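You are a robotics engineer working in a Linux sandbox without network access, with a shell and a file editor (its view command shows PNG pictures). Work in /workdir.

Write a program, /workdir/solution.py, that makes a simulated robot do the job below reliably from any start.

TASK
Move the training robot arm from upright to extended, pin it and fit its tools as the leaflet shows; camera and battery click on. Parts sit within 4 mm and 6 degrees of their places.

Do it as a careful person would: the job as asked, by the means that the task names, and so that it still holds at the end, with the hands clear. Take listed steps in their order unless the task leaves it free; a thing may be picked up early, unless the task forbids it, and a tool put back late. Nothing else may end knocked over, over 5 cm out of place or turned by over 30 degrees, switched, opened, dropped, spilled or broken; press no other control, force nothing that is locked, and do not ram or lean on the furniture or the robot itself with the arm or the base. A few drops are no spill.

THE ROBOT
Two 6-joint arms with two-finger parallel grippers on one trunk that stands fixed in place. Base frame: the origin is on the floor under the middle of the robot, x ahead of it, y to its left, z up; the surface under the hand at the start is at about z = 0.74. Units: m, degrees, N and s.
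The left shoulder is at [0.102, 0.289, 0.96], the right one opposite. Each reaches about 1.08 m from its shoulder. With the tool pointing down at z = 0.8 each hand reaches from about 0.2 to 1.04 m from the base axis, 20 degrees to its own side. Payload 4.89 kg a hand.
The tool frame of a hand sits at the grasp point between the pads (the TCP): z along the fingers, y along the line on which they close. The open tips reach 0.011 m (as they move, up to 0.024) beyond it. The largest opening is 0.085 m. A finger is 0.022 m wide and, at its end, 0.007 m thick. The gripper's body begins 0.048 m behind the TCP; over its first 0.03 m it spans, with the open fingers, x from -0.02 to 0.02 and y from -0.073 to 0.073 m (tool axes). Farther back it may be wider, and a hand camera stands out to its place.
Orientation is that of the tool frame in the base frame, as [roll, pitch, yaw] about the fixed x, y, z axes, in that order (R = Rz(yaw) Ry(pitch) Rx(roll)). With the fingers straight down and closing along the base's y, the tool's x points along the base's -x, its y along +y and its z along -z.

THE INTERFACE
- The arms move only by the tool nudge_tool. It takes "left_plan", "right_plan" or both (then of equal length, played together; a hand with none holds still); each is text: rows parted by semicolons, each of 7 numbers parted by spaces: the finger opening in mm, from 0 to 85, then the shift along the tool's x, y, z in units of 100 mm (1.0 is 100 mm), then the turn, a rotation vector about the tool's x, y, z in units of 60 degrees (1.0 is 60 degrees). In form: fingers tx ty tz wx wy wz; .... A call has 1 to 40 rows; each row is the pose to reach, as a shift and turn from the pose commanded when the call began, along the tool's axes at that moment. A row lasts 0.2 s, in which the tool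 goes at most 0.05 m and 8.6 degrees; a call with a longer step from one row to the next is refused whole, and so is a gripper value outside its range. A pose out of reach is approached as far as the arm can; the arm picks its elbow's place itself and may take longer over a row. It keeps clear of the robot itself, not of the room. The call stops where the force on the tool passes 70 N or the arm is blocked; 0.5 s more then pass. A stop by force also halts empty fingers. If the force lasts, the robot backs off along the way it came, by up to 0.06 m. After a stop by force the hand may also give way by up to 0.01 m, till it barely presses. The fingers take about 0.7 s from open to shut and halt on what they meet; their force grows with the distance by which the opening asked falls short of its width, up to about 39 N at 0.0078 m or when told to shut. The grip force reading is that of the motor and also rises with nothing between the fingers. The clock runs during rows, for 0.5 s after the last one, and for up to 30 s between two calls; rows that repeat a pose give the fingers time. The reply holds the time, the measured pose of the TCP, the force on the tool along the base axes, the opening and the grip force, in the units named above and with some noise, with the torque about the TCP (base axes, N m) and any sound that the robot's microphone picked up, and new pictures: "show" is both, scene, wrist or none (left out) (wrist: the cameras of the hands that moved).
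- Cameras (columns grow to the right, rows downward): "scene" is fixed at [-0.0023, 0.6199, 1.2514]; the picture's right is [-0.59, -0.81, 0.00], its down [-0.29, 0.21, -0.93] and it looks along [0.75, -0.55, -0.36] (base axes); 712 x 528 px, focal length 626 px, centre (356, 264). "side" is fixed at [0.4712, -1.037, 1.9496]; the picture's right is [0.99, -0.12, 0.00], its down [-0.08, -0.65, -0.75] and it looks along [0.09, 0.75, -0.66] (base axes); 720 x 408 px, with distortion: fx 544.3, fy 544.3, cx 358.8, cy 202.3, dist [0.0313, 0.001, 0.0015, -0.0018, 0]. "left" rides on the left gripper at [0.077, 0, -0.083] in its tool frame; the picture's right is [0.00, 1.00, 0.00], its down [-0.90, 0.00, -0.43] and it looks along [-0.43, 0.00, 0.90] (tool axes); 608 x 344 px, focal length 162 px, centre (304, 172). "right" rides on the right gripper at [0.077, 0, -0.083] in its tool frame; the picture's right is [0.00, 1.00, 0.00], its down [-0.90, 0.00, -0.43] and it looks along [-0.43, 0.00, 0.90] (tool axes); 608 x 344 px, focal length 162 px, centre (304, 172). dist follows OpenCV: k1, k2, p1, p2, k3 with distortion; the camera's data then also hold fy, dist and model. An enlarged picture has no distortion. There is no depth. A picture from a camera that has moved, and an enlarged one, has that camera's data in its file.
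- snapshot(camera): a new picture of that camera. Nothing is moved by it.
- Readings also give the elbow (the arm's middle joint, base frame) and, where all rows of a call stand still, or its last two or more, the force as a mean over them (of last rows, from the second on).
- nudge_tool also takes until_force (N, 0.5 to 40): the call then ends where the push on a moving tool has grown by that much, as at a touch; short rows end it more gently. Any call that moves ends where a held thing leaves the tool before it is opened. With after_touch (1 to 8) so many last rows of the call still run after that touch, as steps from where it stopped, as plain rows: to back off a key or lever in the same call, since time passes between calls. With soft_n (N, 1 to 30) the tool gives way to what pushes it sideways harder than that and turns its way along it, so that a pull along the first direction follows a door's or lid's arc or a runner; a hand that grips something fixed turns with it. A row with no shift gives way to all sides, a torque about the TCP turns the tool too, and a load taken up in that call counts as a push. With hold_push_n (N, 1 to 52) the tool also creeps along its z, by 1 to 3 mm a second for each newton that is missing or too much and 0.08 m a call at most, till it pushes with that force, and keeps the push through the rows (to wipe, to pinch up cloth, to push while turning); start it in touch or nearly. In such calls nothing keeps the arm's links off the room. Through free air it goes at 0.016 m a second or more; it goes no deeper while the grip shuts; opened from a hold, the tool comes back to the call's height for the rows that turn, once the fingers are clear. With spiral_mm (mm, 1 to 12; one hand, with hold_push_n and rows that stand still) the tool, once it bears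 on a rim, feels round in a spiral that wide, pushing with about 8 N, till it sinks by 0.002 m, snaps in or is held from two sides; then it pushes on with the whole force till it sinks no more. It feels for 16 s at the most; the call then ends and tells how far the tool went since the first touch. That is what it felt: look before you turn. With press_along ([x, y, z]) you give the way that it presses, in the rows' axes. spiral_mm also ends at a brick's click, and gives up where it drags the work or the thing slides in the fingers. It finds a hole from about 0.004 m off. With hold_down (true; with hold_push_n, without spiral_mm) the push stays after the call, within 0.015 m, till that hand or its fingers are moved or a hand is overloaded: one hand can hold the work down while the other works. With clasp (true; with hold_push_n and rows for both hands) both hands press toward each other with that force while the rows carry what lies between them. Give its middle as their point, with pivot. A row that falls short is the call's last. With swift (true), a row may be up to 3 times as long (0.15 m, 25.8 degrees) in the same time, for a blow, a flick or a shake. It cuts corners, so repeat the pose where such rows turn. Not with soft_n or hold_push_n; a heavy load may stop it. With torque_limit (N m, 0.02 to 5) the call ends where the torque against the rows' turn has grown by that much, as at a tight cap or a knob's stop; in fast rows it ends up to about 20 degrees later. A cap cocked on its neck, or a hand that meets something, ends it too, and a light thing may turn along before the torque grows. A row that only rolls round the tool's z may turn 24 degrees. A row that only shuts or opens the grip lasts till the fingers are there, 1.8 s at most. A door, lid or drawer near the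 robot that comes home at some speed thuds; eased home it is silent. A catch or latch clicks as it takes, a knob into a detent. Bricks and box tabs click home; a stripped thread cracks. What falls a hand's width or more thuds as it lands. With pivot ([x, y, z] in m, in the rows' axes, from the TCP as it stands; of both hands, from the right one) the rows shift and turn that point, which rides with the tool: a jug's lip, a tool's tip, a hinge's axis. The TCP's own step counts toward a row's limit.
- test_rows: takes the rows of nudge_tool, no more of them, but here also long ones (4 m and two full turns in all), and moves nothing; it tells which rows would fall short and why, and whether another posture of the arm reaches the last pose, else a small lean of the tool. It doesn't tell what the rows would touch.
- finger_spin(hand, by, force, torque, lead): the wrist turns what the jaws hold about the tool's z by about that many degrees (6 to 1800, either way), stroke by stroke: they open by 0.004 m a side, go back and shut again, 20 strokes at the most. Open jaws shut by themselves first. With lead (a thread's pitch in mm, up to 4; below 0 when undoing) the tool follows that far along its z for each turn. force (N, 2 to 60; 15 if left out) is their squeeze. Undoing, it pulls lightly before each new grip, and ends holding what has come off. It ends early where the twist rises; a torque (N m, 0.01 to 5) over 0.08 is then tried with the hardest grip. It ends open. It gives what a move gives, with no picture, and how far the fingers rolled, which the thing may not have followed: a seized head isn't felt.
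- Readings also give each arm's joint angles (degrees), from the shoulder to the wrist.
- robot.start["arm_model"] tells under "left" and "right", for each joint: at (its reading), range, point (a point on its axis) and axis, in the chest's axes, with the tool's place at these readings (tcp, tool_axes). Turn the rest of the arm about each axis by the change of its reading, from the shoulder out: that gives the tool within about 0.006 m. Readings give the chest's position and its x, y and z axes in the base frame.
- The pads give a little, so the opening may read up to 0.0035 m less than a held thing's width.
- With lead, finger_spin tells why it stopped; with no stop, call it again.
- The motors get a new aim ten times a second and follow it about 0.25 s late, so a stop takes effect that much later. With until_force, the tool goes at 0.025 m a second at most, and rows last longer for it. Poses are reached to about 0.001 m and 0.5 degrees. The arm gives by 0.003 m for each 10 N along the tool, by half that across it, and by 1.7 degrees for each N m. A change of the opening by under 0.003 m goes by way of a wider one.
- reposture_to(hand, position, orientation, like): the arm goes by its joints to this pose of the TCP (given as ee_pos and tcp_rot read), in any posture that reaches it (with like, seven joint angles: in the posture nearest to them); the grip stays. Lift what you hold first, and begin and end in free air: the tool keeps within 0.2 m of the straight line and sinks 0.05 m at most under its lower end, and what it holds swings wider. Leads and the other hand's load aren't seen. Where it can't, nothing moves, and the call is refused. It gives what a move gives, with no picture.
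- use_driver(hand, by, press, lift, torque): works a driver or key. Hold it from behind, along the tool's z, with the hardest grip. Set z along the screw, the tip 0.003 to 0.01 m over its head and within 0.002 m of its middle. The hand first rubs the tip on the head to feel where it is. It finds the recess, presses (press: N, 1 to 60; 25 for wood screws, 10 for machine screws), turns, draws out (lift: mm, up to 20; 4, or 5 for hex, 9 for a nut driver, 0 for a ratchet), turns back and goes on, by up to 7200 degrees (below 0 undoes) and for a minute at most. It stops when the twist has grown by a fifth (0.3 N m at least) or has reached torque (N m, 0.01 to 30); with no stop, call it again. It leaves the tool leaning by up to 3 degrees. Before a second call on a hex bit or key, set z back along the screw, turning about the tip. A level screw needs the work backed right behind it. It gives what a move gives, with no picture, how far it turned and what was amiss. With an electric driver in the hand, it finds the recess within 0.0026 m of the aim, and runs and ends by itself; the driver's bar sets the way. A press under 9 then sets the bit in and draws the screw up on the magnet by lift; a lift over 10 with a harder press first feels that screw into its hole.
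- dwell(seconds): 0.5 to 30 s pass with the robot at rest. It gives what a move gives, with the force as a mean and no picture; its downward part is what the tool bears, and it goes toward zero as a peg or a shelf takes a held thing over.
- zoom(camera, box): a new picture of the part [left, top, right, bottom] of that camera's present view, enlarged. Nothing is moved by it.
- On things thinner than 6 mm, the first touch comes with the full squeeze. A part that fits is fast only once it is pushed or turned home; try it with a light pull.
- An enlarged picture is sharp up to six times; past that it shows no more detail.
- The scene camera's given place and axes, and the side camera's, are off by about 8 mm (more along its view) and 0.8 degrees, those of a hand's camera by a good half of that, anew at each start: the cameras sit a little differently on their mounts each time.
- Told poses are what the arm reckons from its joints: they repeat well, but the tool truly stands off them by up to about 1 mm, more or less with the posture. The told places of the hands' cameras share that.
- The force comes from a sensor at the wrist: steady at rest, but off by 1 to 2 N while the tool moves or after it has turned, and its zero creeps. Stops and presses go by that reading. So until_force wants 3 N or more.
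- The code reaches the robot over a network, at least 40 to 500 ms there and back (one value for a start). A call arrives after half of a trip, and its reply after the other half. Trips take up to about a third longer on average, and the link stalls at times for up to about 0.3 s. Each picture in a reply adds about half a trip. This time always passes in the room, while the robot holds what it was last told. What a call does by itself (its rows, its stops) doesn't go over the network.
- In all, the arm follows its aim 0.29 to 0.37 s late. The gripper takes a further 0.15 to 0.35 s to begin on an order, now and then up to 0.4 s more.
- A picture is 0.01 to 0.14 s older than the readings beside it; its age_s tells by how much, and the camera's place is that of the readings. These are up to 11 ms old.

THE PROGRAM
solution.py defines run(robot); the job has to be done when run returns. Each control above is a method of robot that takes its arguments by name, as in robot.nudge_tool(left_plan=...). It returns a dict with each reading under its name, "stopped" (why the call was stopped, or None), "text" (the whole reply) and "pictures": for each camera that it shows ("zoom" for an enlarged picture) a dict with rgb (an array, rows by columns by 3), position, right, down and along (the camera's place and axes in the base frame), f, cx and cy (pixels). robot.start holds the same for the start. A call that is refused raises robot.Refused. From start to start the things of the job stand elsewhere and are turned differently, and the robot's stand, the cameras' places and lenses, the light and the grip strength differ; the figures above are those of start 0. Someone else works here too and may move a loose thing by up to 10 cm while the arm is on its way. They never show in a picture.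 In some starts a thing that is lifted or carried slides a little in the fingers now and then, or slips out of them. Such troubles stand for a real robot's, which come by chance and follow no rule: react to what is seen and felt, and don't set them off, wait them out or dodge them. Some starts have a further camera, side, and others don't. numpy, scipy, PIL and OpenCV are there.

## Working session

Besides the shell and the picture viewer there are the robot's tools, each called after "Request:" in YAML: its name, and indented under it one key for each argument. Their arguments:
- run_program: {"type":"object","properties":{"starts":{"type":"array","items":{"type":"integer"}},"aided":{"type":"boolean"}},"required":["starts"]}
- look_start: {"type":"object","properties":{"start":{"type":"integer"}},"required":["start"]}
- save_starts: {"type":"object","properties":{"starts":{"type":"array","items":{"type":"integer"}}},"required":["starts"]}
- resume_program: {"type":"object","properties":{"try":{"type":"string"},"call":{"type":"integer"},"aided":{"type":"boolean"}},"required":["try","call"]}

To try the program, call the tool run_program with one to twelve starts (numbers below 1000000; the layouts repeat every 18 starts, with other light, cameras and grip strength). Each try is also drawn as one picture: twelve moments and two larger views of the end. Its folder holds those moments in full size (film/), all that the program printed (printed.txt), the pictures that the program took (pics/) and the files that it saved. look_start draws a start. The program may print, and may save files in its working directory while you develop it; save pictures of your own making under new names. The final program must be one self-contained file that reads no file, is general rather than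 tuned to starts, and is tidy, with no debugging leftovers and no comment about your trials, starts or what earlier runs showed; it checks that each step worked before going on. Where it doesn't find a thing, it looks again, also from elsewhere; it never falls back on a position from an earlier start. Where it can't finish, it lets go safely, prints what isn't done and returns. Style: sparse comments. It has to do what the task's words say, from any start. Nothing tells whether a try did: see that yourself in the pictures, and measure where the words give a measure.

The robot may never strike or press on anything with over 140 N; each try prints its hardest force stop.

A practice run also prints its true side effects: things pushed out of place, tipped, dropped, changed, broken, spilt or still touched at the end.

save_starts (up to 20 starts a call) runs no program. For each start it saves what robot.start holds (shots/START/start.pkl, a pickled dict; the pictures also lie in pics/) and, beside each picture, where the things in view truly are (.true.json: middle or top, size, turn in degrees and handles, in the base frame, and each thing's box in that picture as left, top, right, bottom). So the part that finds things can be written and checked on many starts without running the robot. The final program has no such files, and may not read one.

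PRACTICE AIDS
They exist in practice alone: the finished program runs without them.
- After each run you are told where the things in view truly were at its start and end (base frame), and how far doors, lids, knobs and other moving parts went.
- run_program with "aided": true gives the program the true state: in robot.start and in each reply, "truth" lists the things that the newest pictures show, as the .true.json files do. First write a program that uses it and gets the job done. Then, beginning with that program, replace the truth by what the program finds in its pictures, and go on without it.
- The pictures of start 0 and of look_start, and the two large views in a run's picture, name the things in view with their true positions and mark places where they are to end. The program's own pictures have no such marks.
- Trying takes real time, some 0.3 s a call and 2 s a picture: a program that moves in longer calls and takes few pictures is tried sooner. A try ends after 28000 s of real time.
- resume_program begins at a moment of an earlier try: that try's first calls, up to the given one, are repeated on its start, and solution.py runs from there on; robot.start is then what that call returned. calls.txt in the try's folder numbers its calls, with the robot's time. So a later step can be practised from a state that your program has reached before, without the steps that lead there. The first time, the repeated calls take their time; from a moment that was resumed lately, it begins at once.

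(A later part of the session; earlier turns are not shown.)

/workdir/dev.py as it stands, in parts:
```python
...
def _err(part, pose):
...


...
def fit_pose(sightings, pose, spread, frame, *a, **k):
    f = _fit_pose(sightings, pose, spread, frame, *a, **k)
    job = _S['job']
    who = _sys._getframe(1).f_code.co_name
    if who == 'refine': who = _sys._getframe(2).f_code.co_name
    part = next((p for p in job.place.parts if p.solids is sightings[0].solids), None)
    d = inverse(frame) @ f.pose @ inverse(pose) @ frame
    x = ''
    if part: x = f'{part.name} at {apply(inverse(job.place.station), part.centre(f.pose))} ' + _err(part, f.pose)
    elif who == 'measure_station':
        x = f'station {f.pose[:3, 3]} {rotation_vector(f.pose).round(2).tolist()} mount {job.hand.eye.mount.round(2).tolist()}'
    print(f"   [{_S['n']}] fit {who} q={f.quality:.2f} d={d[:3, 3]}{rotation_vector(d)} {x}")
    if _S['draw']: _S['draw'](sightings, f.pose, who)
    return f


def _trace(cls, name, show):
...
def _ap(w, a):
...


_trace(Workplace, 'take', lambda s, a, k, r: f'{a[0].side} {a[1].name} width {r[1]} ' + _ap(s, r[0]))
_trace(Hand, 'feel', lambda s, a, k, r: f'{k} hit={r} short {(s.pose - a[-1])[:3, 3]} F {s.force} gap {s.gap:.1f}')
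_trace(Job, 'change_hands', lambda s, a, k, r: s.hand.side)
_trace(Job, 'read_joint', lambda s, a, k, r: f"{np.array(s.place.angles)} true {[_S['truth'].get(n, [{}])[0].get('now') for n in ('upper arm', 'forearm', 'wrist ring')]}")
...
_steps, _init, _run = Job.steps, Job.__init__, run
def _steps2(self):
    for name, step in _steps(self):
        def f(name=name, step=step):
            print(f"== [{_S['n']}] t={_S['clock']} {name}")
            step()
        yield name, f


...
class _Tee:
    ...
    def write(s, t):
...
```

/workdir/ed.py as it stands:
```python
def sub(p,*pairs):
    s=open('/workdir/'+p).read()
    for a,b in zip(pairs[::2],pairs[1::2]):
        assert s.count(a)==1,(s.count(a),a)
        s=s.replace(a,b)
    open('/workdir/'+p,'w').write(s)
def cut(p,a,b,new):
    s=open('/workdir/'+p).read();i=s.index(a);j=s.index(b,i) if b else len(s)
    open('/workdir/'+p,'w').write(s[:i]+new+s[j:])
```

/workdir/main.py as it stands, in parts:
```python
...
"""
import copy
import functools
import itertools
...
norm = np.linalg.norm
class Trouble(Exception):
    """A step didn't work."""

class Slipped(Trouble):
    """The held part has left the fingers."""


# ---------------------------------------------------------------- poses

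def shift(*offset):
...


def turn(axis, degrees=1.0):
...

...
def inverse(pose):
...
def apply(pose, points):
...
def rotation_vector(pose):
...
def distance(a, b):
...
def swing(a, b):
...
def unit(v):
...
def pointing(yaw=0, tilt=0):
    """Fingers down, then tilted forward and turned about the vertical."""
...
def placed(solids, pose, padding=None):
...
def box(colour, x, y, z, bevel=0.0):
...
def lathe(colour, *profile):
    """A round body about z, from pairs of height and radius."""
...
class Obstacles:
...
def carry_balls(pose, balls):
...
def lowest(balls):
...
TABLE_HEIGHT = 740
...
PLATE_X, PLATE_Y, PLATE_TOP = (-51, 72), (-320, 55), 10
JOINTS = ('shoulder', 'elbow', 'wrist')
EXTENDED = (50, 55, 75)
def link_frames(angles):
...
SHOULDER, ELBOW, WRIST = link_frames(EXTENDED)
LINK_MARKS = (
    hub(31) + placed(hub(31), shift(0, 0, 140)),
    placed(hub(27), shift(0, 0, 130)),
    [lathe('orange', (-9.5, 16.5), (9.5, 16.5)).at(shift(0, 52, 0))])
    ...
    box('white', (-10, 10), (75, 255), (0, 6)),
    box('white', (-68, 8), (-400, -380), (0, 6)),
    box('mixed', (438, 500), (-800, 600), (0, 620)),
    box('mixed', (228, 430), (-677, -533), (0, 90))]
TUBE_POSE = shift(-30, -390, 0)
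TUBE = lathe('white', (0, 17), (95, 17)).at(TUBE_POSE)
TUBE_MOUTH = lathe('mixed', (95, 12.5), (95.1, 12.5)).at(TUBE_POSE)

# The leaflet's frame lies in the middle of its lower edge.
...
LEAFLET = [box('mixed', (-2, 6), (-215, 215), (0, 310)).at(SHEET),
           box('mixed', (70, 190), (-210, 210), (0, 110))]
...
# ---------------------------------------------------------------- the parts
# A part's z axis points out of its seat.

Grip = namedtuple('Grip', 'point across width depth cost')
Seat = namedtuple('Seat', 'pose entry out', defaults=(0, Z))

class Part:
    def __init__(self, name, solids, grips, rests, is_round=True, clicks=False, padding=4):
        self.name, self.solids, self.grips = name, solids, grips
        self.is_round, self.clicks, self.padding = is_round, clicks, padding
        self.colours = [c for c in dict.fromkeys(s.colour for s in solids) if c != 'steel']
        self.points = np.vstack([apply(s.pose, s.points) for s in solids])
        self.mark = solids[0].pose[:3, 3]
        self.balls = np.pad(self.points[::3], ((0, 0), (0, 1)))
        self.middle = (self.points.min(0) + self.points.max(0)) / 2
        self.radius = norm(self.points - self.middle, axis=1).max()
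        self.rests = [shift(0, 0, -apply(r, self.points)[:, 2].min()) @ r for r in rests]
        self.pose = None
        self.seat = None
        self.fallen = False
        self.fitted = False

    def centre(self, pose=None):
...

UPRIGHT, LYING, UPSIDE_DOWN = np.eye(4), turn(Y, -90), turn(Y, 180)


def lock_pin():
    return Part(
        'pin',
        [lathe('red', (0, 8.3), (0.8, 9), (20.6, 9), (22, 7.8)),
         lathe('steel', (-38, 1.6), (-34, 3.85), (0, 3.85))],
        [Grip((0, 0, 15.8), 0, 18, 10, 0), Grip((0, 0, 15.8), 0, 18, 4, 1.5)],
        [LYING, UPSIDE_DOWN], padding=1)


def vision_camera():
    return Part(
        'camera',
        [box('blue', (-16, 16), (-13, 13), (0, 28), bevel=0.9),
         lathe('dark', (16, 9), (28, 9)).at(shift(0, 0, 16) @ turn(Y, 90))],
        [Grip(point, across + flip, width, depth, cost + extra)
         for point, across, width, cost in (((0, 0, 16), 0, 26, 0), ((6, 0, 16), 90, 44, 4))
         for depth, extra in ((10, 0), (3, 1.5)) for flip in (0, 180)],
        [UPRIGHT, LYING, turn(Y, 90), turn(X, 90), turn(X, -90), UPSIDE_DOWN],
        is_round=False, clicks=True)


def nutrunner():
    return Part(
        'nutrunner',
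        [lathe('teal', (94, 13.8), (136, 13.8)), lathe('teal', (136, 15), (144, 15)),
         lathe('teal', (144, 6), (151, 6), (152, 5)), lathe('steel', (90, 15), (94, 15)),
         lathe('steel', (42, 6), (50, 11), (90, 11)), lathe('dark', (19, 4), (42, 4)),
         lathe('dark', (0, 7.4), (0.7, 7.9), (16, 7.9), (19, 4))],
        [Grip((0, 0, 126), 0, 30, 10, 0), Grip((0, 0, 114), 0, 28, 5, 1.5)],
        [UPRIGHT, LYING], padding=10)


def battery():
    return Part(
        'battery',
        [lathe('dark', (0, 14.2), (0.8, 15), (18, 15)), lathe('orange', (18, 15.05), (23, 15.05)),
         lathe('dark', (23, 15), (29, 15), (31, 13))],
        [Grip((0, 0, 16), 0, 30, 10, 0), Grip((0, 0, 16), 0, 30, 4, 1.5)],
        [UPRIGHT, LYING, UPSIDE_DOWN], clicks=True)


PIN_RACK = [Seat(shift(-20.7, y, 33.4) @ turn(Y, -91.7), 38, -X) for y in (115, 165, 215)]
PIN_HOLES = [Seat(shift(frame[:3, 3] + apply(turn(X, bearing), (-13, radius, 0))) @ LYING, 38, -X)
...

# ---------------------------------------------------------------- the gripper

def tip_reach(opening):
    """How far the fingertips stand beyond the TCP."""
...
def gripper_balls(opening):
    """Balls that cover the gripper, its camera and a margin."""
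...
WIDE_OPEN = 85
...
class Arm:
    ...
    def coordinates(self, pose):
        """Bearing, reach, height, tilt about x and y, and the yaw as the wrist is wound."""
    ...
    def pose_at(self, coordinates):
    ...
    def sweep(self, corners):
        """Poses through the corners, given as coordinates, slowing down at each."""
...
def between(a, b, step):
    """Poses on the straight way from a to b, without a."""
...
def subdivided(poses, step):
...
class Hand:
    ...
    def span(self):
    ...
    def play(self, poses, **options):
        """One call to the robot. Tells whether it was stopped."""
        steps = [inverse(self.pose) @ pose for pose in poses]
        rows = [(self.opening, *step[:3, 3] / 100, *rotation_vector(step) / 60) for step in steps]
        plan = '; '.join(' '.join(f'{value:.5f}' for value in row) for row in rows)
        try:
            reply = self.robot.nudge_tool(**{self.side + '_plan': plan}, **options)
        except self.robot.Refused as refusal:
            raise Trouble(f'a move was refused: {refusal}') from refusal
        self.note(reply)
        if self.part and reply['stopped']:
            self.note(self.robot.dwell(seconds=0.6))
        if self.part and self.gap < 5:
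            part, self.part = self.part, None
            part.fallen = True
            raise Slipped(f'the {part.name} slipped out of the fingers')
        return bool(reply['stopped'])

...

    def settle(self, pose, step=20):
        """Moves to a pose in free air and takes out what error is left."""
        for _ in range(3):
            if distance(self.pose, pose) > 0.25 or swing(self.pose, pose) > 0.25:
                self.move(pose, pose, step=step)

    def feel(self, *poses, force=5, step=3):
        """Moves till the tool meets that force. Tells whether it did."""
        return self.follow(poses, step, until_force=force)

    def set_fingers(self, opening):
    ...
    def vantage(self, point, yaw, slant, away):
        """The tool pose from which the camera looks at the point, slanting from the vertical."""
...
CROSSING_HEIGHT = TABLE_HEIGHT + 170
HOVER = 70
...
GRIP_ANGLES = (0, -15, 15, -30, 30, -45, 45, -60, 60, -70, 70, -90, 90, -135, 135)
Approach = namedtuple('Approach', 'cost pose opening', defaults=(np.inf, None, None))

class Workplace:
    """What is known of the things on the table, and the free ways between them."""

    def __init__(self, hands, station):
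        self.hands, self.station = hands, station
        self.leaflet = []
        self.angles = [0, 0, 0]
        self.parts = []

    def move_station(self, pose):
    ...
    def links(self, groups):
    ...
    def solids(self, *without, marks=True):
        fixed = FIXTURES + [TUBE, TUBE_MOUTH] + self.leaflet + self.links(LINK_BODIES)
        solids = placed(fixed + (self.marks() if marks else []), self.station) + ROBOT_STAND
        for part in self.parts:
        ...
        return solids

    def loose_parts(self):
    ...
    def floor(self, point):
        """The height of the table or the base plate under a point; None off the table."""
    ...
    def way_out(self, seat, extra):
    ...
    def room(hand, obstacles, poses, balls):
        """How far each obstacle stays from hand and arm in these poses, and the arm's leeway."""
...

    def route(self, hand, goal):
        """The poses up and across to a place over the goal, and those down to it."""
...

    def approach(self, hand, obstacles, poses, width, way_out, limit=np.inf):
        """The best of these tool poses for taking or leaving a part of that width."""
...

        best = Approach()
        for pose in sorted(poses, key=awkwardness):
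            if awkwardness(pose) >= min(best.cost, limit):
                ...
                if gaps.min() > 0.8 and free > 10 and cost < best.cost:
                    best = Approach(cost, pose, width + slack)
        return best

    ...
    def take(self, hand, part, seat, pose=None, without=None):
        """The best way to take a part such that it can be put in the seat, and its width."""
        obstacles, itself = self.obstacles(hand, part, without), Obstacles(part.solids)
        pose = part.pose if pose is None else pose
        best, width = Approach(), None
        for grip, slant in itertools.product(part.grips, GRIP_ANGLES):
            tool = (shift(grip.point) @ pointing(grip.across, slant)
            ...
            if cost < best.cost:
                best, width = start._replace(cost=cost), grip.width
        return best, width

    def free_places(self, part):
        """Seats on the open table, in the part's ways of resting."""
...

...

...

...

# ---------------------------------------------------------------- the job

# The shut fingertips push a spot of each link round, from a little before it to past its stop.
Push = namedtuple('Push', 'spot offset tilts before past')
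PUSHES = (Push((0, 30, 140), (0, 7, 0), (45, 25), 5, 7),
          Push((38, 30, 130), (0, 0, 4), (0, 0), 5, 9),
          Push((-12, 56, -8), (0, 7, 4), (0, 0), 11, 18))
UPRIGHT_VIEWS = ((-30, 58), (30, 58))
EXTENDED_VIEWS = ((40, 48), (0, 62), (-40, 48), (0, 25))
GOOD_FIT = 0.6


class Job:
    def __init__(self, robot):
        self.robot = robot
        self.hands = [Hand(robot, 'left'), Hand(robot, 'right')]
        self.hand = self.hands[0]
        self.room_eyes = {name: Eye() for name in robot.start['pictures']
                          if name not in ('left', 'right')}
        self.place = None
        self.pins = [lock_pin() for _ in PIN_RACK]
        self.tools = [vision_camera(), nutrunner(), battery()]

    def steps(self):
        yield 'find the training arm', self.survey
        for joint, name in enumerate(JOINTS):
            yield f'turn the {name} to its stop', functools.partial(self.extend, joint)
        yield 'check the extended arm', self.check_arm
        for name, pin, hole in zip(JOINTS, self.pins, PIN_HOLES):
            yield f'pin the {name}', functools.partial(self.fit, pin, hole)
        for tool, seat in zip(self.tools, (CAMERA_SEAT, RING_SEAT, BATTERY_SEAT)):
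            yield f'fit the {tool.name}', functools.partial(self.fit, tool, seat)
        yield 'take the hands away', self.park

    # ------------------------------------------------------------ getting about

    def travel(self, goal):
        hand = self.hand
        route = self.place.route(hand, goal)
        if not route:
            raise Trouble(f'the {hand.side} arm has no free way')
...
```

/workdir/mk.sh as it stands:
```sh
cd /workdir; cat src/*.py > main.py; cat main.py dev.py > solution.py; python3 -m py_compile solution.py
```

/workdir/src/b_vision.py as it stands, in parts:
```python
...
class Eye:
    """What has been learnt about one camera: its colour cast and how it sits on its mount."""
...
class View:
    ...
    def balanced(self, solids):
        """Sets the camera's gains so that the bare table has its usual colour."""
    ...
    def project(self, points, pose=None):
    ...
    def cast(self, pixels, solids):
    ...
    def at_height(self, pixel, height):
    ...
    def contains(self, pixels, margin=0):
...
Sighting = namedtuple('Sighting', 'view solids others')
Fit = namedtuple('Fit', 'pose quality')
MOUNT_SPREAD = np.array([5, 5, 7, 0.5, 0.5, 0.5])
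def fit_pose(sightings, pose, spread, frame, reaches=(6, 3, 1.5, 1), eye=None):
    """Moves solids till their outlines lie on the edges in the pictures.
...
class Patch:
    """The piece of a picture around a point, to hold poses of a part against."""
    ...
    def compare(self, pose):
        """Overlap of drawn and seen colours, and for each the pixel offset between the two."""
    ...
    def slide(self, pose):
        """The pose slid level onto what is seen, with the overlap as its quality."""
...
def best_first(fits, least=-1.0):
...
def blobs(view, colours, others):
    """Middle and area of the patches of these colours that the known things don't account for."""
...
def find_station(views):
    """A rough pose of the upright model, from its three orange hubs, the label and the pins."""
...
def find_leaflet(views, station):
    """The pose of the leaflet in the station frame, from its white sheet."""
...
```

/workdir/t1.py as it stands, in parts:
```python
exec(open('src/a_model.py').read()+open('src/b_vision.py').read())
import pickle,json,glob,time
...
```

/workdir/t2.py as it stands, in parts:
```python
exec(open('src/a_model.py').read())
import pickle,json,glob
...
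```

```bash
cd /workdir && python3 - <<'EOF'
from ed import *
# ---- model
sub('src/a_model.py',
'''class Slipped(Trouble):
    """The held part has left the fingers."""


''','',
"import copy\n","import contextlib\nimport copy\n",
"""# A part's z axis points out of its seat.
""","""# A part's z axis points out of its seat. It goes in by the seat's entry, and from a depth of
# holds on it can be let go.
""",
"Seat = namedtuple('Seat', 'pose entry out', defaults=(0, Z))","Seat = namedtuple('Seat', 'pose entry holds out', defaults=(0, -5, Z))",
"""    def __init__(self, name, solids, grips, rests, is_round=True, clicks=False, padding=4):
        self.name, self.solids, self.grips = name, solids, grips
        self.is_round, self.clicks, self.padding = is_round, clicks, padding
""","""    def __init__(self, name, solids, grips, rests, home, rack=None, is_round=True, padding=4,
                 pushes=(12, 20)):
        self.name, self.solids, self.grips = name, solids, grips
        self.home, self.rack = home, rack
        self.is_round, self.padding, self.pushes = is_round, padding, pushes
""",
"        self.fitted = False\n","",
"def lock_pin():","def lock_pin(rack, hole):",
"[LYING, UPSIDE_DOWN], padding=1)","[LYING, UPSIDE_DOWN], hole, rack, padding=1)",
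"        is_round=False, clicks=True)","        CAMERA_SEAT, is_round=False)",
"[UPRIGHT, LYING], padding=10)","[UPRIGHT, LYING], RING_SEAT, padding=10, pushes=(5, 10))",
"[UPRIGHT, LYING, UPSIDE_DOWN], clicks=True)","[UPRIGHT, LYING, UPSIDE_DOWN], BATTERY_SEAT)",
"""    box('mixed', (228, 430), (-677, -533), (0, 90))]
TUBE_POSE = shift(-30, -390, 0)
TUBE = lathe('white', (0, 17), (95, 17)).at(TUBE_POSE)
TUBE_MOUTH = lathe('mixed', (95, 12.5), (95.1, 12.5)).at(TUBE_POSE)
""","""    box('mixed', (228, 430), (-677, -533), (0, 90))]
""",
"""    box('white', (-68, 8), (-400, -380), (0, 6)),
""","""    box('white', (-68, 8), (-400, -380), (0, 6)),
    lathe('white', (0, 17), (95, 17)).at(shift(-30, -390, 0)),
    lathe('mixed', (95, 12.5), (95.1, 12.5)).at(shift(-30, -390, 0)),
""")
cut('src/a_model.py',"PIN_RACK = [","# ---------------------------------------------------------------- the gripper","")
sub('src/a_model.py',"""turn(Y, -90), turn(Y, 180)
""","""turn(Y, -90), turn(Y, 180)
PIN_RACK = [Seat(shift(-20.7, y, 33.4) @ turn(Y, -91.7), 38, 14, -X) for y in (115, 165, 215)]
PIN_HOLES = [Seat(shift(frame[:3, 3] + apply(turn(X, bearing), (-13, radius, 0))) @ LYING, 38, 14, -X)
             for frame, radius, bearing in ((SHOULDER, 21, 30), (ELBOW, 21, 85), (WRIST, 17.5, 80))]
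CAMERA_SEAT = Seat(shift(28, -171, 183) @ turn(Z, -90), 8, 4.5)
RING_SEAT = Seat(shift(0, -284.8, 61), 90, 55)
BATTERY_SEAT = Seat(RING_SEAT.pose @ shift(0, 0, 144), 8, 4.5)
""")
# ---- vision
sub('src/b_vision.py',"Fit = namedtuple('Fit', 'pose quality')","Fit = namedtuple('Fit', 'pose quality seat', defaults=[None])")
# ---- motion
sub('src/c_motion.py',
"""            part.fallen = True
            raise Slipped(""","""            part.pose, part.seat, part.fallen = None, None, True
            raise Trouble(""")
cut('src/c_motion.py',"    def settle","    def feel","")
# ---- place
sub('src/d_place.py',"FIXTURES + [TUBE, TUBE_MOUTH] + ","FIXTURES + ",
"Approach = namedtuple('Approach', 'cost pose opening', defaults=(np.inf, None, None))",
"Approach = namedtuple('Approach', 'cost pose width opening', defaults=(np.inf, None, 0, 0))",
"best = Approach(cost, pose, width + slack)","best = Approach(cost, pose, width, width + slack)",
"in the seat, and its width.","in the seat.",
"        best, width = Approach(), None\n","        best = Approach()\n",
"""                best, width = start._replace(cost=cost), grip.width
        return best, width
""","""                best = start._replace(cost=cost)
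        return best
""")
cut('src/d_place.py',"    def route(","    def approach(",'''    def route(self, hand, goal, margins=(20, 10, 4)):
        """The poses up and across to a place over the goal, and those down to it."""
        obstacles, balls, arm = self.obstacles(hand), hand.balls(), hand.arm
        at_ends, end_leeway = self.room(hand, obstacles, [hand.pose, goal], balls)

        def is_free(poses, margin, least_leeway):
            gaps, leeway = self.room(hand, obstacles, subdivided(poses, margin + 5), balls)
            needed = np.minimum(np.minimum(at_ends - 1, 0.75 * at_ends), margin)
            return np.all(gaps > needed) and leeway > least_leeway

        def in_the_open(pose, margin):
            for corner in (backed(pose, length) for length in (0, 40, 80, 130)):
                if is_free([pose, corner, shift(150 * Z) @ corner], margin, -np.inf):
                    return arm.coordinates(corner)
            return arm.coordinates(pose)

        for margin in margins:
            start, end = in_the_open(hand.pose, margin), in_the_open(goal, margin)
            level = max(start[2], end[2])
            if norm((goal - hand.pose)[:2, 3]) > 60:
                hanging = max(p[2, 3] - lowest(carry_balls(p, balls)) for p in (hand.pose, goal))
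                level = max(level, CROSSING_HEIGHT + hanging)
            for rise, reach in itertools.product((0, 40, 90, 150, 230), (np.inf, 600, 450, 330)):
                high = [np.r_[c[:2], level + rise, c[3:]] for c in (start, end)]
                drawn_in = [np.r_[c[0], min(c[1], reach), c[2:]] for c in high]
                across = arm.sweep([arm.coordinates(hand.pose), start, high[0], *drawn_in, high[1]])
                down = arm.sweep([high[1], end, arm.coordinates(goal)])
                if is_free([hand.pose, *across, *down, goal], margin, min(end_leeway - 1, 6)):
                    return across, down
        return None

''')
cut('src/d_place.py',"    def free_places(",None,'''    def free_places(self, part, rests):
        """Seats on the open table, for these ways of resting."""
        obstacles = Obstacles([s for s in self.solids(part) if s.colour != 'table'])

        def space(spot):
            return obstacles.gaps(np.array([(*apply(self.station, (*spot, 15)), 0)])).min()

        spots = sorted(itertools.product((-120, 140), range(-340, 30, 60)), key=space)[:-5:-1]
        for spot, rest, yaw in itertools.product(spots, rests, (0, 180, 90, -90)):
            attitude = turn(Z, yaw) @ rest
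            if space(spot) > norm(apply(attitude, part.points - part.middle)[:, :2], axis=1).max():
                yield Seat(shift(*spot - part.centre(attitude)[:2], 0) @ attitude)

    def moves(self, part):
        """Things and seats that get a part nearer to its home, the most direct first."""
        def can_fit(**changes):
            return any(self.take(hand, part, part.home, **changes).width for hand in self.hands)

        yield part, part.home
        for other in self.loose_parts():
            if other is not part and other.pose is not None and can_fit(without=other):
                for seat in self.free_places(other, other.rests[:2]):
                    if distance(self.station @ seat.pose, other.pose) > 90:
                        yield other, seat
        for seat in self.free_places(part, part.rests):
            if (any(self.take(hand, part, seat).width for hand in self.hands)
                    and can_fit(pose=self.station @ seat.pose)):
                yield part, seat

    def is_home(self, part):
        off, askew = part.offset(part.pose, self.station @ part.home.pose)
        return off < 2.5 and askew < 4

    def seated_poses(self, part, view):
        """Poses in which the part could be, wholly or partly, in its rack or its home."""
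        found = []
        for seat in filter(None, (part.rack, part.home)):
            poses = [shift(self.way_out(seat, -depth)) @ self.station @ seat.pose
                     for depth in range(seat.entry, -1, -4)]
            middle = part.centre(poses[len(poses) // 2])
            if view.contains(view.project(middle)[0]):
                patch = Patch(view, part, middle, self.solids(part))
                found += [Fit(pose, patch.compare(pose)[0], seat) for pose in poses]
        return best_first(found, 0.35)[:1]

    def resting_poses(self, part, view, pixel):
        """For each way of resting, the poses that best match what is seen at that pixel."""
        table = self.station[2, 3]
        highest = table + apply(part.rests[0], part.mark)[2]
        patch = Patch(view, part, view.at_height(pixel, highest), self.solids(part))
        found = []
        for rest in part.rests if part.fallen else part.rests[:1]:
            fits = []
            yaws = [0] if part.is_round and abs(rest[2, 2]) > 0.9 else range(0, 360, 15)
            for yaw, top in itertools.product(yaws, (table, table + PLATE_TOP)):
                attitude = turn(Z, yaw) @ rest
                offset = apply(attitude, part.mark)
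                spot = view.at_height(pixel, top + offset[2])
                if self.floor(spot) == top:
                    fits.append(patch.slide(shift(spot - offset) @ attitude))
            fits = best_first(fits, 0.25)
            found += fits[:1] + [fit for fit in fits if swing(fit.pose, fits[0].pose) > 120][:1]
        return best_first(found)

    def suspects(self, part, view, each=1):
        """Rough poses of what looks like the loose part in a picture, the best match first."""
        found = []
        for pixel, area in blobs(view, part.colours, self.solids(part))[:25]:
            point = view.at_height(pixel, self.station[2, 3] + 30)
            expected = (part.solids[0].radius * view.f / view.project(point)[1]) ** 2
            if max(0.1 * expected, 5) < area < 20 * expected:
                found += self.resting_poses(part, view, pixel)[:each]
        return best_first(found)
''')
open('/workdir/src/e_job.py','w').write('''

# ---------------------------------------------------------------- the job

# The shut fingertips push a spot of each link round, from a little before it to past its stop.
Push = namedtuple('Push', 'spot offset tilts before past')
PUSHES = (Push((0, 30, 140), (0, 7, 0), (45, 25), 5, 7),
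          Push((38, 30, 130), (0, 0, 4), (0, 0), 5, 9),
          Push((-12, 56, -8), (0, 7, 4), (0, 0), 11, 18))
# Directions to look from, as yaw and slant.
UPRIGHT_VIEWS = ((-30, 58), (30, 58))
EXTENDED_VIEWS = ((40, 48), (0, 62), (-40, 48), (0, 25))
ALL_ROUND_VIEWS = ((0, 22), (60, 42), (-60, 42))
SEARCH_SPOTS = list(itertools.product((-130, 140), (-460, -160, 140, 380), [0]))
# Where a seat is felt for, along and across the line on which the fingers close.
PROBES = ((0, 0), (0, 0), (0, 1.8), (0, -1.8), (1.6, 0), (-1.6, 0), (0, 3.6), (0, -3.6),
          (1.6, 1.8), (1.6, -1.8), (-1.6, 1.8), (-1.6, -1.8))
GOOD_FIT = 0.6


def persist(action, attempts):
    for _ in range(attempts - 1):
        try:
            return action()
        except Trouble as trouble:
            print(f'Trying again: {trouble}.')
    return action()


class Job:
    def __init__(self, robot):
        self.robot = robot
        self.hands = [Hand(robot, 'left'), Hand(robot, 'right')]
        self.hand, self.idle_hand = self.hands
        self.room_eyes = {name: Eye() for name in robot.start['pictures']
                          if name not in ('left', 'right')}
        self.place = None
        self.pins = [lock_pin(rack, hole) for rack, hole in zip(PIN_RACK, PIN_HOLES)]
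        self.tools = [vision_camera(), nutrunner(), battery()]

    def steps(self):
        """The name of each step, what it does and how often that may be tried."""
        yield 'find the training arm', self.survey, 3
        for joint, name in enumerate(JOINTS):
            yield f'turn the {name} to its stop', functools.partial(self.extend, joint), 3
        yield 'check the extended arm', self.check_arm, 3
        for name, pin in zip(JOINTS, self.pins):
            yield f'pin the {name}', functools.partial(self.fit, pin), 8
        for tool in self.tools:
            yield f'fit the {tool.name}', functools.partial(self.fit, tool), 8
        yield 'check all parts', self.check_parts, 3

    # ------------------------------------------------------------ getting about

    def travel(self, goal):
        hand = self.hand
        route = self.place.route(hand, goal)
        if not route:
            raise Trouble(f'the {hand.side} arm has no free way')
        across, down = route
        if down and lowest(carry_balls(goal, hand.balls())) < CROSSING_HEIGHT - 10:
            hand.move(hand.pose, *across)
            if self.watch_loose_parts(goal):
                return self.travel(goal)
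            across = []
        return hand.move(*across, *down, goal)

    def park(self):
        bearing = 62 * np.sign(self.hand.arm.base[1])
        self.travel(self.hand.arm.pose_at((bearing, 390, 1150, 0, 0, bearing)))

    def use(self, hand):
        if hand is not self.hand:
            self.park()
            self.hand, self.idle_hand = self.idle_hand, self.hand
            self.measure_station(EXTENDED_VIEWS, 250)

    def look_at(self, point, yaw=0, slant=22, away=280, part=None):
        """Brings the hand's camera to a free place near the one asked for."""
        hand, place = self.hand, self.place
        obstacles, solids = place.obstacles(hand), place.solids(part)
        yaw += rotation_vector(place.station)[2]
        changes = itertools.product((0, 15, -15, 40, -40, 90, -90, 150, -150), (0, -10, -22, 20),
                                    (0, 50, 120))
        for change in sorted(changes, key=lambda c: norm(np.divide(c, (20, 10, 50)))):
            pose = hand.vantage(point, *np.add((yaw, slant, away), change))
            lens = (pose @ hand.lens)[:3, 3]
            if part and cast(lens, unit(point - lens)[None], solids)[1] < norm(point - lens):
                continue
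            gaps, leeway = place.room(hand, obstacles, [pose], gripper_balls(WIDE_OPEN))
            if gaps.min() > 25 and leeway > 12 and place.route(hand, pose, (20, 10)):
                self.travel(pose)
                return hand.set_fingers(WIDE_OPEN)
        raise Trouble('there is no free place to look from')

    def room_views(self):
        return [View(self.robot.snapshot(camera=name)['pictures'][name], eye)
                for name, eye in self.room_eyes.items()]

    def snapshot(self):
        return self.hand.snapshot().balanced(self.place.solids())

    def close_up(self, points, margin):
        return self.hand.close_up(points, margin).balanced(self.place.solids())

    # ------------------------------------------------------------ the training arm

    def survey(self):
        for lift in (0, 60, 60):
            for hand in self.hands if lift else []:
                hand.move(shift(lift * Z) @ hand.pose, step=20)
            views = self.room_views() + [hand.snapshot() for hand in self.hands]
            station = find_station(views)
            if station is not None:
                break
        else:
            raise Trouble("the training arm isn't in sight")
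        place = self.place = Workplace(self.hands, station, self.pins + self.tools)
        for pin in self.pins:
            pin.seat, pin.pose = pin.rack, station @ pin.rack.pose
        for view in views:
            view.balanced(place.solids())
        place.leaflet = placed(LEAFLET, find_leaflet(views, station), 15)
        middle = apply(station, (0, -20, 0))
        self.hand, self.idle_hand = sorted(self.hands, key=lambda hand: -hand.arm.reach(middle))
        self.park()
        self.hand, self.idle_hand = self.idle_hand, self.hand
        views += self.measure_station(UPRIGHT_VIEWS, 310) + [self.snapshot()]
        for view in views[:len(self.room_eyes)]:
            fit_pose([Sighting(view, place.marks(), place.solids(marks=False))], place.station,
                     [0.01] * 6, place.station, (25, 12, 6, 3), view.eye)
        place.leaflet = placed(LEAFLET, find_leaflet(views, place.station), 15)

    def measure_station(self, directions, away):
        """Fits the station's pose and the mount of the hand's camera to views from all round."""
        hand, place, views = self.hand, self.place, []
        for aside in (0, 15):
            for yaw, slant in directions:
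                marks = apply(place.station, [solid.pose[:3, 3] for solid in place.marks()])
                self.look_at((marks.min(0) + marks.max(0)) / 2, yaw + aside, slant, away)
                views.append(self.close_up(marks, 45))
            for reaches in ((25, 15, 8), (5, 3, 1.5, 1)):
                others = place.solids(marks=False)
                fit = fit_pose([Sighting(view, place.marks(), others) for view in views],
                               place.station, (20, 20, 3, 0.1, 0.1, 4), place.station, reaches,
                               hand.eye)
                place.move_station(fit.pose)
            if fit.quality > GOOD_FIT:
                return views
        raise Trouble("the training arm doesn't look as expected")

    def read_joint(self, joint):
        """Measures a joint's angle, trying the angles nearest to the expected one first."""
        place = self.place
        frame = place.station @ link_frames(place.angles)[joint]
        ends = apply(frame, [(0, 0, 0), PUSHES[joint].spot])
        rest = [[] if link == joint else solids for link, solids in enumerate(LINK_MARKS)]
        expected = place.angles[joint]
        for yaw, margin in ((0, 45), (25, 120), (-25, 120)):
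            self.look_at(ends.mean(0), yaw, 55, 250)
            view = self.close_up(ends, margin)
            for change in sorted(range(-80, 81, 8), key=abs):
                place.angles[joint] = expected + change
                others = place.solids(marks=False) + placed(place.links(rest), place.station)
                guess = frame @ turn(X, change)
                fit = fit_pose([Sighting(view, LINK_MARKS[joint], others)], guess,
                               (1, 0.5, 0.5, 15, 0.1, 0.1), guess, (12, 6, 3, 1.5))
                if fit.quality > 0.7:
                    place.angles[joint] += rotation_vector(inverse(guess) @ fit.pose)[0]
                    return
            place.angles[joint] = expected
        raise Trouble(f"the {JOINTS[joint]} can't be made out")

    def push(self, joint):
        hand, place, push = self.hand, self.place, PUSHES[joint]

        def tool(lead):
            frame = link_frames([*place.angles[:joint], lead])[joint]
            tilt = np.interp(lead, (0, EXTENDED[joint]), push.tilts)
            spot = apply(frame, push.spot) + push.offset
            return backed(place.station @ shift(spot) @ pointing(0, tilt), 20)

        leads = np.arange(min(place.angles[joint], EXTENDED[joint]) - push.before,
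                          EXTENDED[joint] + push.past, np.degrees(2 / norm(push.spot)))
        poses = [tool(lead) for lead in leads]
        last_stretch = max(np.searchsorted(leads, EXTENDED[joint] - push.before), 1)
        hand.set_fingers(0)
        self.travel(backed(poses[0], HOVER))
        if not hand.feel(poses[0], step=5):
            if not hand.feel(*poses[:last_stretch:2], force=12, step=5):
                hand.feel(*poses[last_stretch:], force=8)
            place.angles[joint] = leads[np.argmin([distance(hand.pose, pose) for pose in poses])]
        hand.move(backed(hand.pose, HOVER), step=20)

    def extend(self, joint):
        angles = self.place.angles
        self.push(joint)
        self.read_joint(joint)
        if abs(angles[joint] - EXTENDED[joint]) > 2.5:
            raise Trouble(f'the {JOINTS[joint]} stands at {angles[joint]:.0f} degrees')
        angles[joint] = EXTENDED[joint]

    def check_arm(self):
        place = self.place
        self.measure_station(EXTENDED_VIEWS, 250)
        self.look_at(apply(place.station, (-60, -190, 0)), slant=10, away=400)
        views = [self.snapshot(), *self.room_views()]
        for tool in self.tools:
            found = best_first([fit for view in views for fit in place.suspects(tool, view)], 0.4)
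            tool.pose = found[0].pose if found else None

    # ------------------------------------------------------------ finding the parts

    def refine(self, part, views, pose, seat=None):
        sightings = [Sighting(view, part.solids, self.place.solids(part)) for view in views]
        if seat:
            fit = fit_pose(sightings, pose, (0.15, 0.15, 4, 0.2, 0.2, 1), pose @ shift(part.middle))
            return fit._replace(seat=seat)
        fit = fit_pose(sightings, pose, (8, 8, 0.1, 0.1, 0.1, 12), shift(part.centre(pose)))
        if len(views) > 1 and fit.quality > 0.25:
            return fit_pose(sightings, fit.pose, (4, 4, 2, 5, 5, 8), shift(part.centre(fit.pose)))
        return fit

    def inspect(self, part):
        """Looks closely where the part is thought to be. Tells whether it is there."""
        place, views = self.place, []
        mark = apply(part.pose, part.mark)
        ends = mark, (place.station @ part.home.pose)[:3, 3]
        if max(map(self.hand.arm.reach, ends)) > max(770, *map(self.idle_hand.arm.reach, ends)):
            self.use(self.idle_hand)
        if part.seat:
            directions = [(0, 22 + 28 * part.seat.out[2])]
        else:
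            directions = ALL_ROUND_VIEWS if part.fallen else ALL_ROUND_VIEWS[:1]
        for yaw, slant in directions:
            with contextlib.suppress(Trouble):
                self.look_at(mark, yaw, slant, max(200, CROSSING_HEIGHT + 125 - mark[2]), part)
                views.append(self.close_up(apply(part.pose, part.points), 35))
        return bool(views) and self.recognise(part, views)

    def recognise(self, part, views):
        for guess in (self.place.seated_poses, functools.partial(self.place.suspects, each=12)):
            fits = best_first([self.refine(part, views, rough.pose, rough.seat)
                               for rough in guess(part, views[0])[:12]], GOOD_FIT)
            if fits:
                part.pose, _, part.seat = fits[0]
                return True
        return False

    def search_views(self, part):
        """Pictures from above the hand's place, then from all over the table."""
        here = (*self.hand.pose[:2, 3], TABLE_HEIGHT)
        spots = sorted(apply(self.place.station, SEARCH_SPOTS), key=lambda spot: norm(spot - here))
        for yaw, spot in itertools.product((0, 90), (here, *spots)):
            with contextlib.suppress(Trouble):
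                self.look_at(spot, yaw, 12, 380)
                yield from [self.snapshot(), self.close_up([spot], 150), *self.room_views()]
            part.fallen = True

    def find(self, part):
        if part.pose is not None and self.inspect(part):
            return
        part.pose = part.seat = None
        tried = []
        for view in self.search_views(part):
            for suspect in self.place.seated_poses(part, view) + self.place.suspects(part, view)[:2]:
                if sum(part.offset(suspect.pose, pose)[0] < 25 for pose in tried) < 2:
                    tried.append(suspect.pose)
                    part.pose, _, part.seat = suspect
                    if self.inspect(part):
                        return
                    part.pose = part.seat = None
        raise Trouble(f"the {part.name} wasn't found")

    def watch_loose_parts(self, goal):
        """Before the hand goes down among the parts: tells whether one of them has been moved."""
        near = [part for part in self.place.loose_parts()
                if part.pose is None or norm((part.pose - goal)[:2, 3]) < 260]
        view, moved = self.snapshot() if near else None, []
        for part in near:
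            found = best_first(self.place.suspects(part, view), 0.5)
            if found and (part.pose is None
                          or min(part.offset(part.pose, fit.pose)[0] for fit in found) > 12):
                part.pose = found[0].pose
                moved += placed(part.solids, part.pose, part.padding)
        if moved:
            poses = between(goal, backed(goal, -HOVER), 20)
            if self.place.room(self.hand, Obstacles(moved), poses, self.hand.balls())[0].min() < 10:
                raise Trouble('a part has been moved into the way')
        return bool(moved)

    # ------------------------------------------------------------ fitting the parts

    def release(self, opening):
        self.hand.part = None
        self.hand.set_fingers(opening)
        self.hand.move(backed(self.hand.pose, HOVER), step=15)

    def pick(self, part, approach):
        hand, place = self.hand, self.place
        planned = part.pose
        grip = inverse(planned) @ approach.pose
        clear = tip_reach(approach.opening) - apply(inverse(grip), part.points)[:, 2].min() + 6

        def aim(expected, tolerance):
            view = self.close_up(apply(expected, part.points), 15)
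            fit = self.refine(part, [view], expected, part.seat)
            if fit.quality < 0.5 or part.offset(expected, fit.pose)[0] > tolerance:
                raise Trouble(f"the {part.name} isn't where it was")
            return fit.pose

        hand.set_fingers(approach.opening)
        self.travel(backed(approach.pose, HOVER))
        try:
            if hand.feel(backed(approach.pose, min(clear, HOVER)), step=5):
                raise Trouble(f'the fingers met something above the {part.name}')
            part.pose = aim(planned, 5)
            goal = part.pose @ grip
            if hand.feel(backed(goal, min(clear, HOVER)), goal, step=5):
                raise Trouble(f'the fingers met something beside the {part.name}')
            aim(part.pose, 2.5)
            hand.set_fingers(0)
            if abs(hand.gap - approach.width) > 3.5:
                raise Trouble(f'the fingers missed the {part.name}')
        except Trouble:
            self.release(approach.opening)
            raise
        miss = (inverse(hand.pose) @ goal)[:3, 3] * (1, 0, 1)
        hand.part, hand.grasp = part, shift(miss) @ inverse(grip)
        if hand.feel(shift(place.way_out(part.seat, 10)) @ hand.pose, force=15, step=5):
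            hand.feel(goal)
            self.release(approach.opening)
            raise Trouble(f'the {part.name} is stuck')
        part.seat = None

    def measure_grasp(self):
        """Looks how the part lies in the fingers. Tells whether it has slid."""
        hand, part = self.hand, self.hand.part
        view = self.close_up(apply(part.pose, part.points), 15)
        sightings = [Sighting(view, part.solids, self.place.solids(part))]
        pads = backed(hand.pose, -10)
        pads = pads @ turn(Y, np.degrees(np.arctan2(-pads[2, 0], -pads[2, 2])))
        held = fit_pose(sightings, part.pose, (0.5, 0.2, 0.5, 0.3, 0.7, 0.3), pads, (3, 1.5, 1))
        slid = best_first(fit_pose(sightings, shift(drop * pads[:3, 2]) @ part.pose,
                                   (1, 0.2, 5, 0.3, 4, 0.3), pads) for drop in (0, 6, 12))[0]
        fit = slid if slid.quality > held.quality + 0.06 else held
        if fit.quality < 0.45:
            raise Trouble(f"the {part.name} can't be made out in the fingers")
        off, askew = part.offset(part.pose, fit.pose)
        part.pose, hand.grasp = fit.pose, inverse(hand.pose) @ fit.pose
        return off > 3 or askew > 3

    def line_up(self, seat):
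        """Brings the held part before a seat. Gives the tool pose at which it will be in."""
        hand, place = self.hand, self.place
        for _ in range(4):
            leave = place.leave(hand, place.obstacles(hand), hand.part, seat, inverse(hand.grasp),
                                hand.span())
            if not leave.width:
                raise Trouble(f"the {hand.part.name} can't be put in its place in this grip")
            seated = leave.pose @ hand.grasp
            self.travel(shift(place.way_out(seat, 20)) @ leave.pose)
            if not self.measure_grasp():
                return leave._replace(pose=seated @ inverse(hand.grasp))
        raise Trouble(f'the {hand.part.name} keeps sliding in the fingers')

    def press_in(self, seat, goal):
        """Tells whether the held part went in far enough to be let go; if not, draws it back."""
        hand, place = self.hand, self.place
        light, firm = hand.part.pushes

        def at(depth):
            return shift(place.way_out(seat, -depth)) @ goal

        def reached():
            return (at(0) - hand.pose)[:3, 3] @ place.station[:3, :3] @ seat.out

        hand.move(at(-13), step=5)
        hand.heard = ''
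        if not hand.feel(at(-5), step=5):
            hand.feel(at(seat.entry + 8), force=light if seat.entry else 5)
            if seat.entry and reached() > 1.5:
                hand.feel(at(seat.entry + 12), force=firm, step=2)
        if reached() > seat.holds or 'snap' in hand.heard:
            return True
        hand.move(at(-20), step=5)
        return False

    def put(self, seat):
        part = self.hand.part
        for along, across in PROBES:
            leave = self.line_up(seat)
            closing = leave.pose[:3, 1]
            aside = along * closing + across * np.cross(closing, unit(self.place.way_out(seat, 1)))
            if self.press_in(seat, shift(aside) @ leave.pose):
                part.seat = seat if seat.entry else None
                part.fallen |= not seat.entry
                return self.release(leave.opening)
        raise Trouble(f"the {part.name} doesn't go in")

    def put_aside(self):
        """Puts the held part back in its rack or on the table."""
        hand, place, part = self.hand, self.place, self.hand.part
        for seat in filter(None, (part.rack, *place.free_places(part, part.rests))):
            with contextlib.suppress(Trouble):
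                self.put(seat)
            if not hand.part:
                return
        hand.feel(shift((TABLE_HEIGHT - hand.pose[2, 3]) * Z) @ hand.pose, step=5)
        part.pose, part.fallen = None, True
        self.release(hand.span() + 12)

    def advance(self, part):
        """Puts a part in its home or, where that can't be done at once, takes a step toward it."""
        for (thing, seat), hand in ((move, hand) for move in self.place.moves(part)
                                    for hand in (self.hand, self.idle_hand)):
            approach = self.place.take(hand, thing, seat)
            if approach.width and (hand is not self.hand or thing is not part):
                self.use(hand)
                self.find(thing)
                approach = self.place.take(self.hand, thing, seat)
            if approach.width:
                self.pick(thing, approach)
                return self.put(seat)
        raise Trouble(f'there is no way to grip the {part.name}')

    def fit(self, part):
        if self.hand.part:
            self.put_aside()
        for _ in range(5):
            self.find(part)
            if self.place.is_home(part):
                return
            self.advance(part)
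        raise Trouble(f"the {part.name} doesn't sit right")

    def check_parts(self):
        place = self.place
        if self.hand.part:
            self.put_aside()
        self.look_at(apply(place.station, (0, -160, 170)), 0, 42, 300)
        views = [self.close_up(apply(place.station @ part.home.pose, part.points), 30)
                 for part in place.parts]
        for part, view in zip(place.parts, views):
            if not (self.recognise(part, [view]) and place.is_home(part)):
                self.fit(part)

    def withdraw(self):
        if self.hand.part:
            self.put_aside()
        if self.place:
            self.park()


def run(robot):
    job = Job(robot)
    steps = list(job.steps())
    try:
        while steps:
            persist(*steps[0][1:])
            del steps[0]
        print('The arm is extended and pinned, and its tools are fitted.')
    except Trouble as trouble:
        print(f'Stopped: {trouble}. Not done:', '; '.join(step[0] for step in steps))
    try:
        persist(job.withdraw, 2)
    except Trouble as trouble:
        print(f"The hands aren't clear: {trouble}.")
''')
sub('src/d_place.py',"""    def __init__(self, hands, station):
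        self.hands, self.station = hands, station
""","""    def __init__(self, hands, station, parts):
        self.hands, self.station, self.parts = hands, station, parts
""","        self.parts = []\n","")
sub('dev.py',"width {r[1]} ' + _ap(s, r[0]))","width {r.width} ' + _ap(s, r))",
"_trace(Job, 'change_hands', lambda s, a, k, r: s.hand.side)","""_trace(Job, 'use', lambda s, a, k, r: s.hand.side)
_trace(Job, 'press_in', lambda s, a, k, r: f'{s.hand.part.name} {r} left {(s.hand.pose - a[1])[:3, 3] @ s.place.station[:3, :3]} {s.hand.heard}')
_trace(Job, 'measure_grasp', lambda s, a, k, r: f'{s.hand.part.name} {r} ' + _err(s.hand.part, s.hand.part.pose))
_trace(Job, 'recognise', lambda s, a, k, r: f'{a[0].name} {r} views {len(a[1])} seat {bool(a[0].seat)} ' + (_err(a[0], a[0].pose) + f' from home {np.array(a[0].offset(a[0].pose, s.place.station @ a[0].home.pose))}' if r else ''))""",
"""    for name, step in _steps(self):
        def f(name=name, step=step):""","""    for name, step, n in _steps(self):
        def f(name=name, step=step):""","yield name, f","yield name, f, n",
"    if who == 'refine': who = _sys._getframe(2).f_code.co_name\n","""    for up in (2, 3, 4):
        if who in ('refine', '<listcomp>', '<genexpr>', 'best_first'): who = _sys._getframe(up).f_code.co_name
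""")
EOF
sh mk.sh; python3 -m pyflakes main.py 2>&1 | head; python3 --version; nproc
```

```text
python3.13: No module named pyflakes
Python 3.13.15
2
```

```bash
cd /workdir && python3 - <<'EOF'
from ed import *
sub('src/e_job.py',"            if seat.entry and reached() > 1.5:","            if 1.5 < reached() < seat.entry - 1 and 'snap' not in hand.heard:")
EOF
sh mk.sh
```

```text
(no output)
```

Request:
run_program:
  starts: [1,2,4]
  aided: true

```text
start 1: the program ran to its end; ended at 458 s after 222 calls; force stops 0; side effects: none; picture: runs/013_start1/film.png
truly, at the start (base frame, m): lock pin middle [0.547, 0.365, 0.774], turned -90.0 degrees; lock pin middle [0.547, 0.315, 0.774], turned -90.0 degrees; lock pin middle [0.547, 0.265, 0.774], turned -90.0 degrees; model nutrunner middle [0.646, -0.342, 0.816], turned -164.0 degrees; round battery middle [0.398, 0.1, 0.755], turned -146.0 degrees; vision camera middle [0.46, -0.03, 0.754], turned 52.0 degrees; forearm middle [0.588, 0.151, 1.024], turned to -0.0 degrees (shut 0.0, open 55.0); wrist ring middle [0.56, 0.158, 1.095], turned to -0.0 degrees (shut 0.0, open 75.0); upper arm middle [0.56, 0.15, 0.895], turned to -0.0 degrees (shut 0.0, open 50.0)
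truly, at the end (base frame, m): lock pin middle [0.555, -0.08, 0.898], turned -90.0 degrees; lock pin middle [0.555, 0.044, 0.936], turned -90.0 degrees; lock pin middle [0.555, 0.168, 0.835], turned -90.0 degrees; model nutrunner middle [0.56, -0.135, 0.877], turned -159.0 degrees; round battery middle [0.56, -0.135, 0.961], turned -160.0 degrees; vision camera middle [0.588, -0.027, 0.937], turned -90.0 degrees
truly, parts that move: forearm turns from 0 (shut) to 55 (open) degrees: -0 at the start, -0 to 55 on the way, 55 at the end; wrist ring turns from 0 (shut) to 75 (open) degrees: -0 at the start, -0 to 75 on the way, 75 at the end; upper arm turns from 0 (shut) to 50 (open) degrees: -0 at the start, -0 to 50 on the way, 50 at the end
[131] Trying again: the camera isn't where it was.
[220] The arm is extended and pinned, and its tools are fitted.

start 2: the program ran to its end; ended at 388 s after 199 calls; force stops 0; side effects: none; picture: runs/013_start2/film.png
truly, at the start (base frame, m): lock pin middle [0.547, 0.215, 0.774], turned -90.0 degrees; lock pin middle [0.547, 0.165, 0.774], turned -90.0 degrees; lock pin middle [0.547, 0.115, 0.774], turned -90.0 degrees; model nutrunner middle [0.441, -0.306, 0.816], turned -153.0 degrees; round battery middle [0.347, -0.145, 0.755], turned 171.0 degrees; vision camera middle [0.374, 0.014, 0.754], turned -99.0 degrees; wrist ring middle [0.56, 0.008, 1.095], turned to -0.0 degrees (shut 0.0, open 75.0); forearm middle [0.588, 0.001, 1.024], turned to -0.0 degrees (shut 0.0, open 55.0); upper arm middle [0.56, 0.0, 0.895], turned to -0.0 degrees (shut 0.0, open 50.0); leaflet middle [0.751, 0.19, 0.873], turned -75.0 degrees
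truly, at the end (base frame, m): lock pin middle [0.553, -0.23, 0.898], turned -90.0 degrees; lock pin middle [0.555, -0.106, 0.936], turned -90.0 degrees; lock pin middle [0.555, 0.018, 0.835], turned -90.0 degrees; model nutrunner middle [0.56, -0.285, 0.877], turned -152.0 degrees; round battery middle [0.56, -0.285, 0.961], turned 168.0 degrees; vision camera middle [0.588, -0.177, 0.937], turned -91.0 degrees
truly, parts that move: wrist ring turns from 0 (shut) to 75 (open) degrees: -0 at the start, -0 to 75 on the way, 75 at the end; forearm turns from 0 (shut) to 55 (open) degrees: -0 at the start, -0 to 55 on the way, 55 at the end; upper arm turns from 0 (shut) to 50 (open) degrees: -0 at the start, -0 to 50 on the way, 50 at the end
[198] The arm is extended and pinned, and its tools are fitted.

start 4: the program ran to its end; ended at 462 s after 211 calls; force stops 0; side effects: none; picture: runs/013_start4/film.png
truly, at the start (base frame, m): lock pin middle [0.857, -0.27, 0.774], turned -135.0 degrees; lock pin middle [0.822, -0.305, 0.774], turned -135.0 degrees; lock pin middle [0.786, -0.341, 0.774], turned -135.0 degrees; model nutrunner middle [0.39, -0.738, 0.816], turned 66.0 degrees; round battery middle [0.666, -0.253, 0.755], turned 154.0 degrees; vision camera middle [0.51, -0.484, 0.754], turned 85.0 degrees; wrist ring middle [0.72, -0.425, 1.095], turned to -0.0 degrees (shut 0.0, open 75.0); forearm middle [0.735, -0.45, 1.024], turned to -0.0 degrees (shut 0.0, open 55.0); upper arm middle [0.714, -0.431, 0.895], turned to -0.0 degrees (shut 0.0, open 50.0)
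truly, at the end (base frame, m): lock pin middle [0.548, -0.59, 0.898], turned -135.0 degrees; lock pin middle [0.636, -0.502, 0.936], turned -135.0 degrees; lock pin middle [0.723, -0.415, 0.835], turned -135.0 degrees; model nutrunner middle [0.513, -0.633, 0.877], turned 63.0 degrees; round battery middle [0.513, -0.633, 0.961], turned 147.0 degrees; vision camera middle [0.609, -0.576, 0.937], turned -135.0 degrees; wrist ring middle [0.544, -0.602, 0.881], turned to 75.0 degrees (shut 0.0, open 75.0)
truly, parts that move: wrist ring turns from 0 (shut) to 75 (open) degrees: -0 at the start, -0 to 75 on the way, 75 at the end; forearm turns from 0 (shut) to 55 (open) degrees: -0 at the start, -0 to 55 on the way, 55 at the end; upper arm turns from 0 (shut) to 50 (open) degrees: -0 at the start, -0 to 50 on the way, 50 at the end
[179] Trying again: the battery isn't where it was.
[210] The arm is extended and pinned, and its tools are fitted.
```

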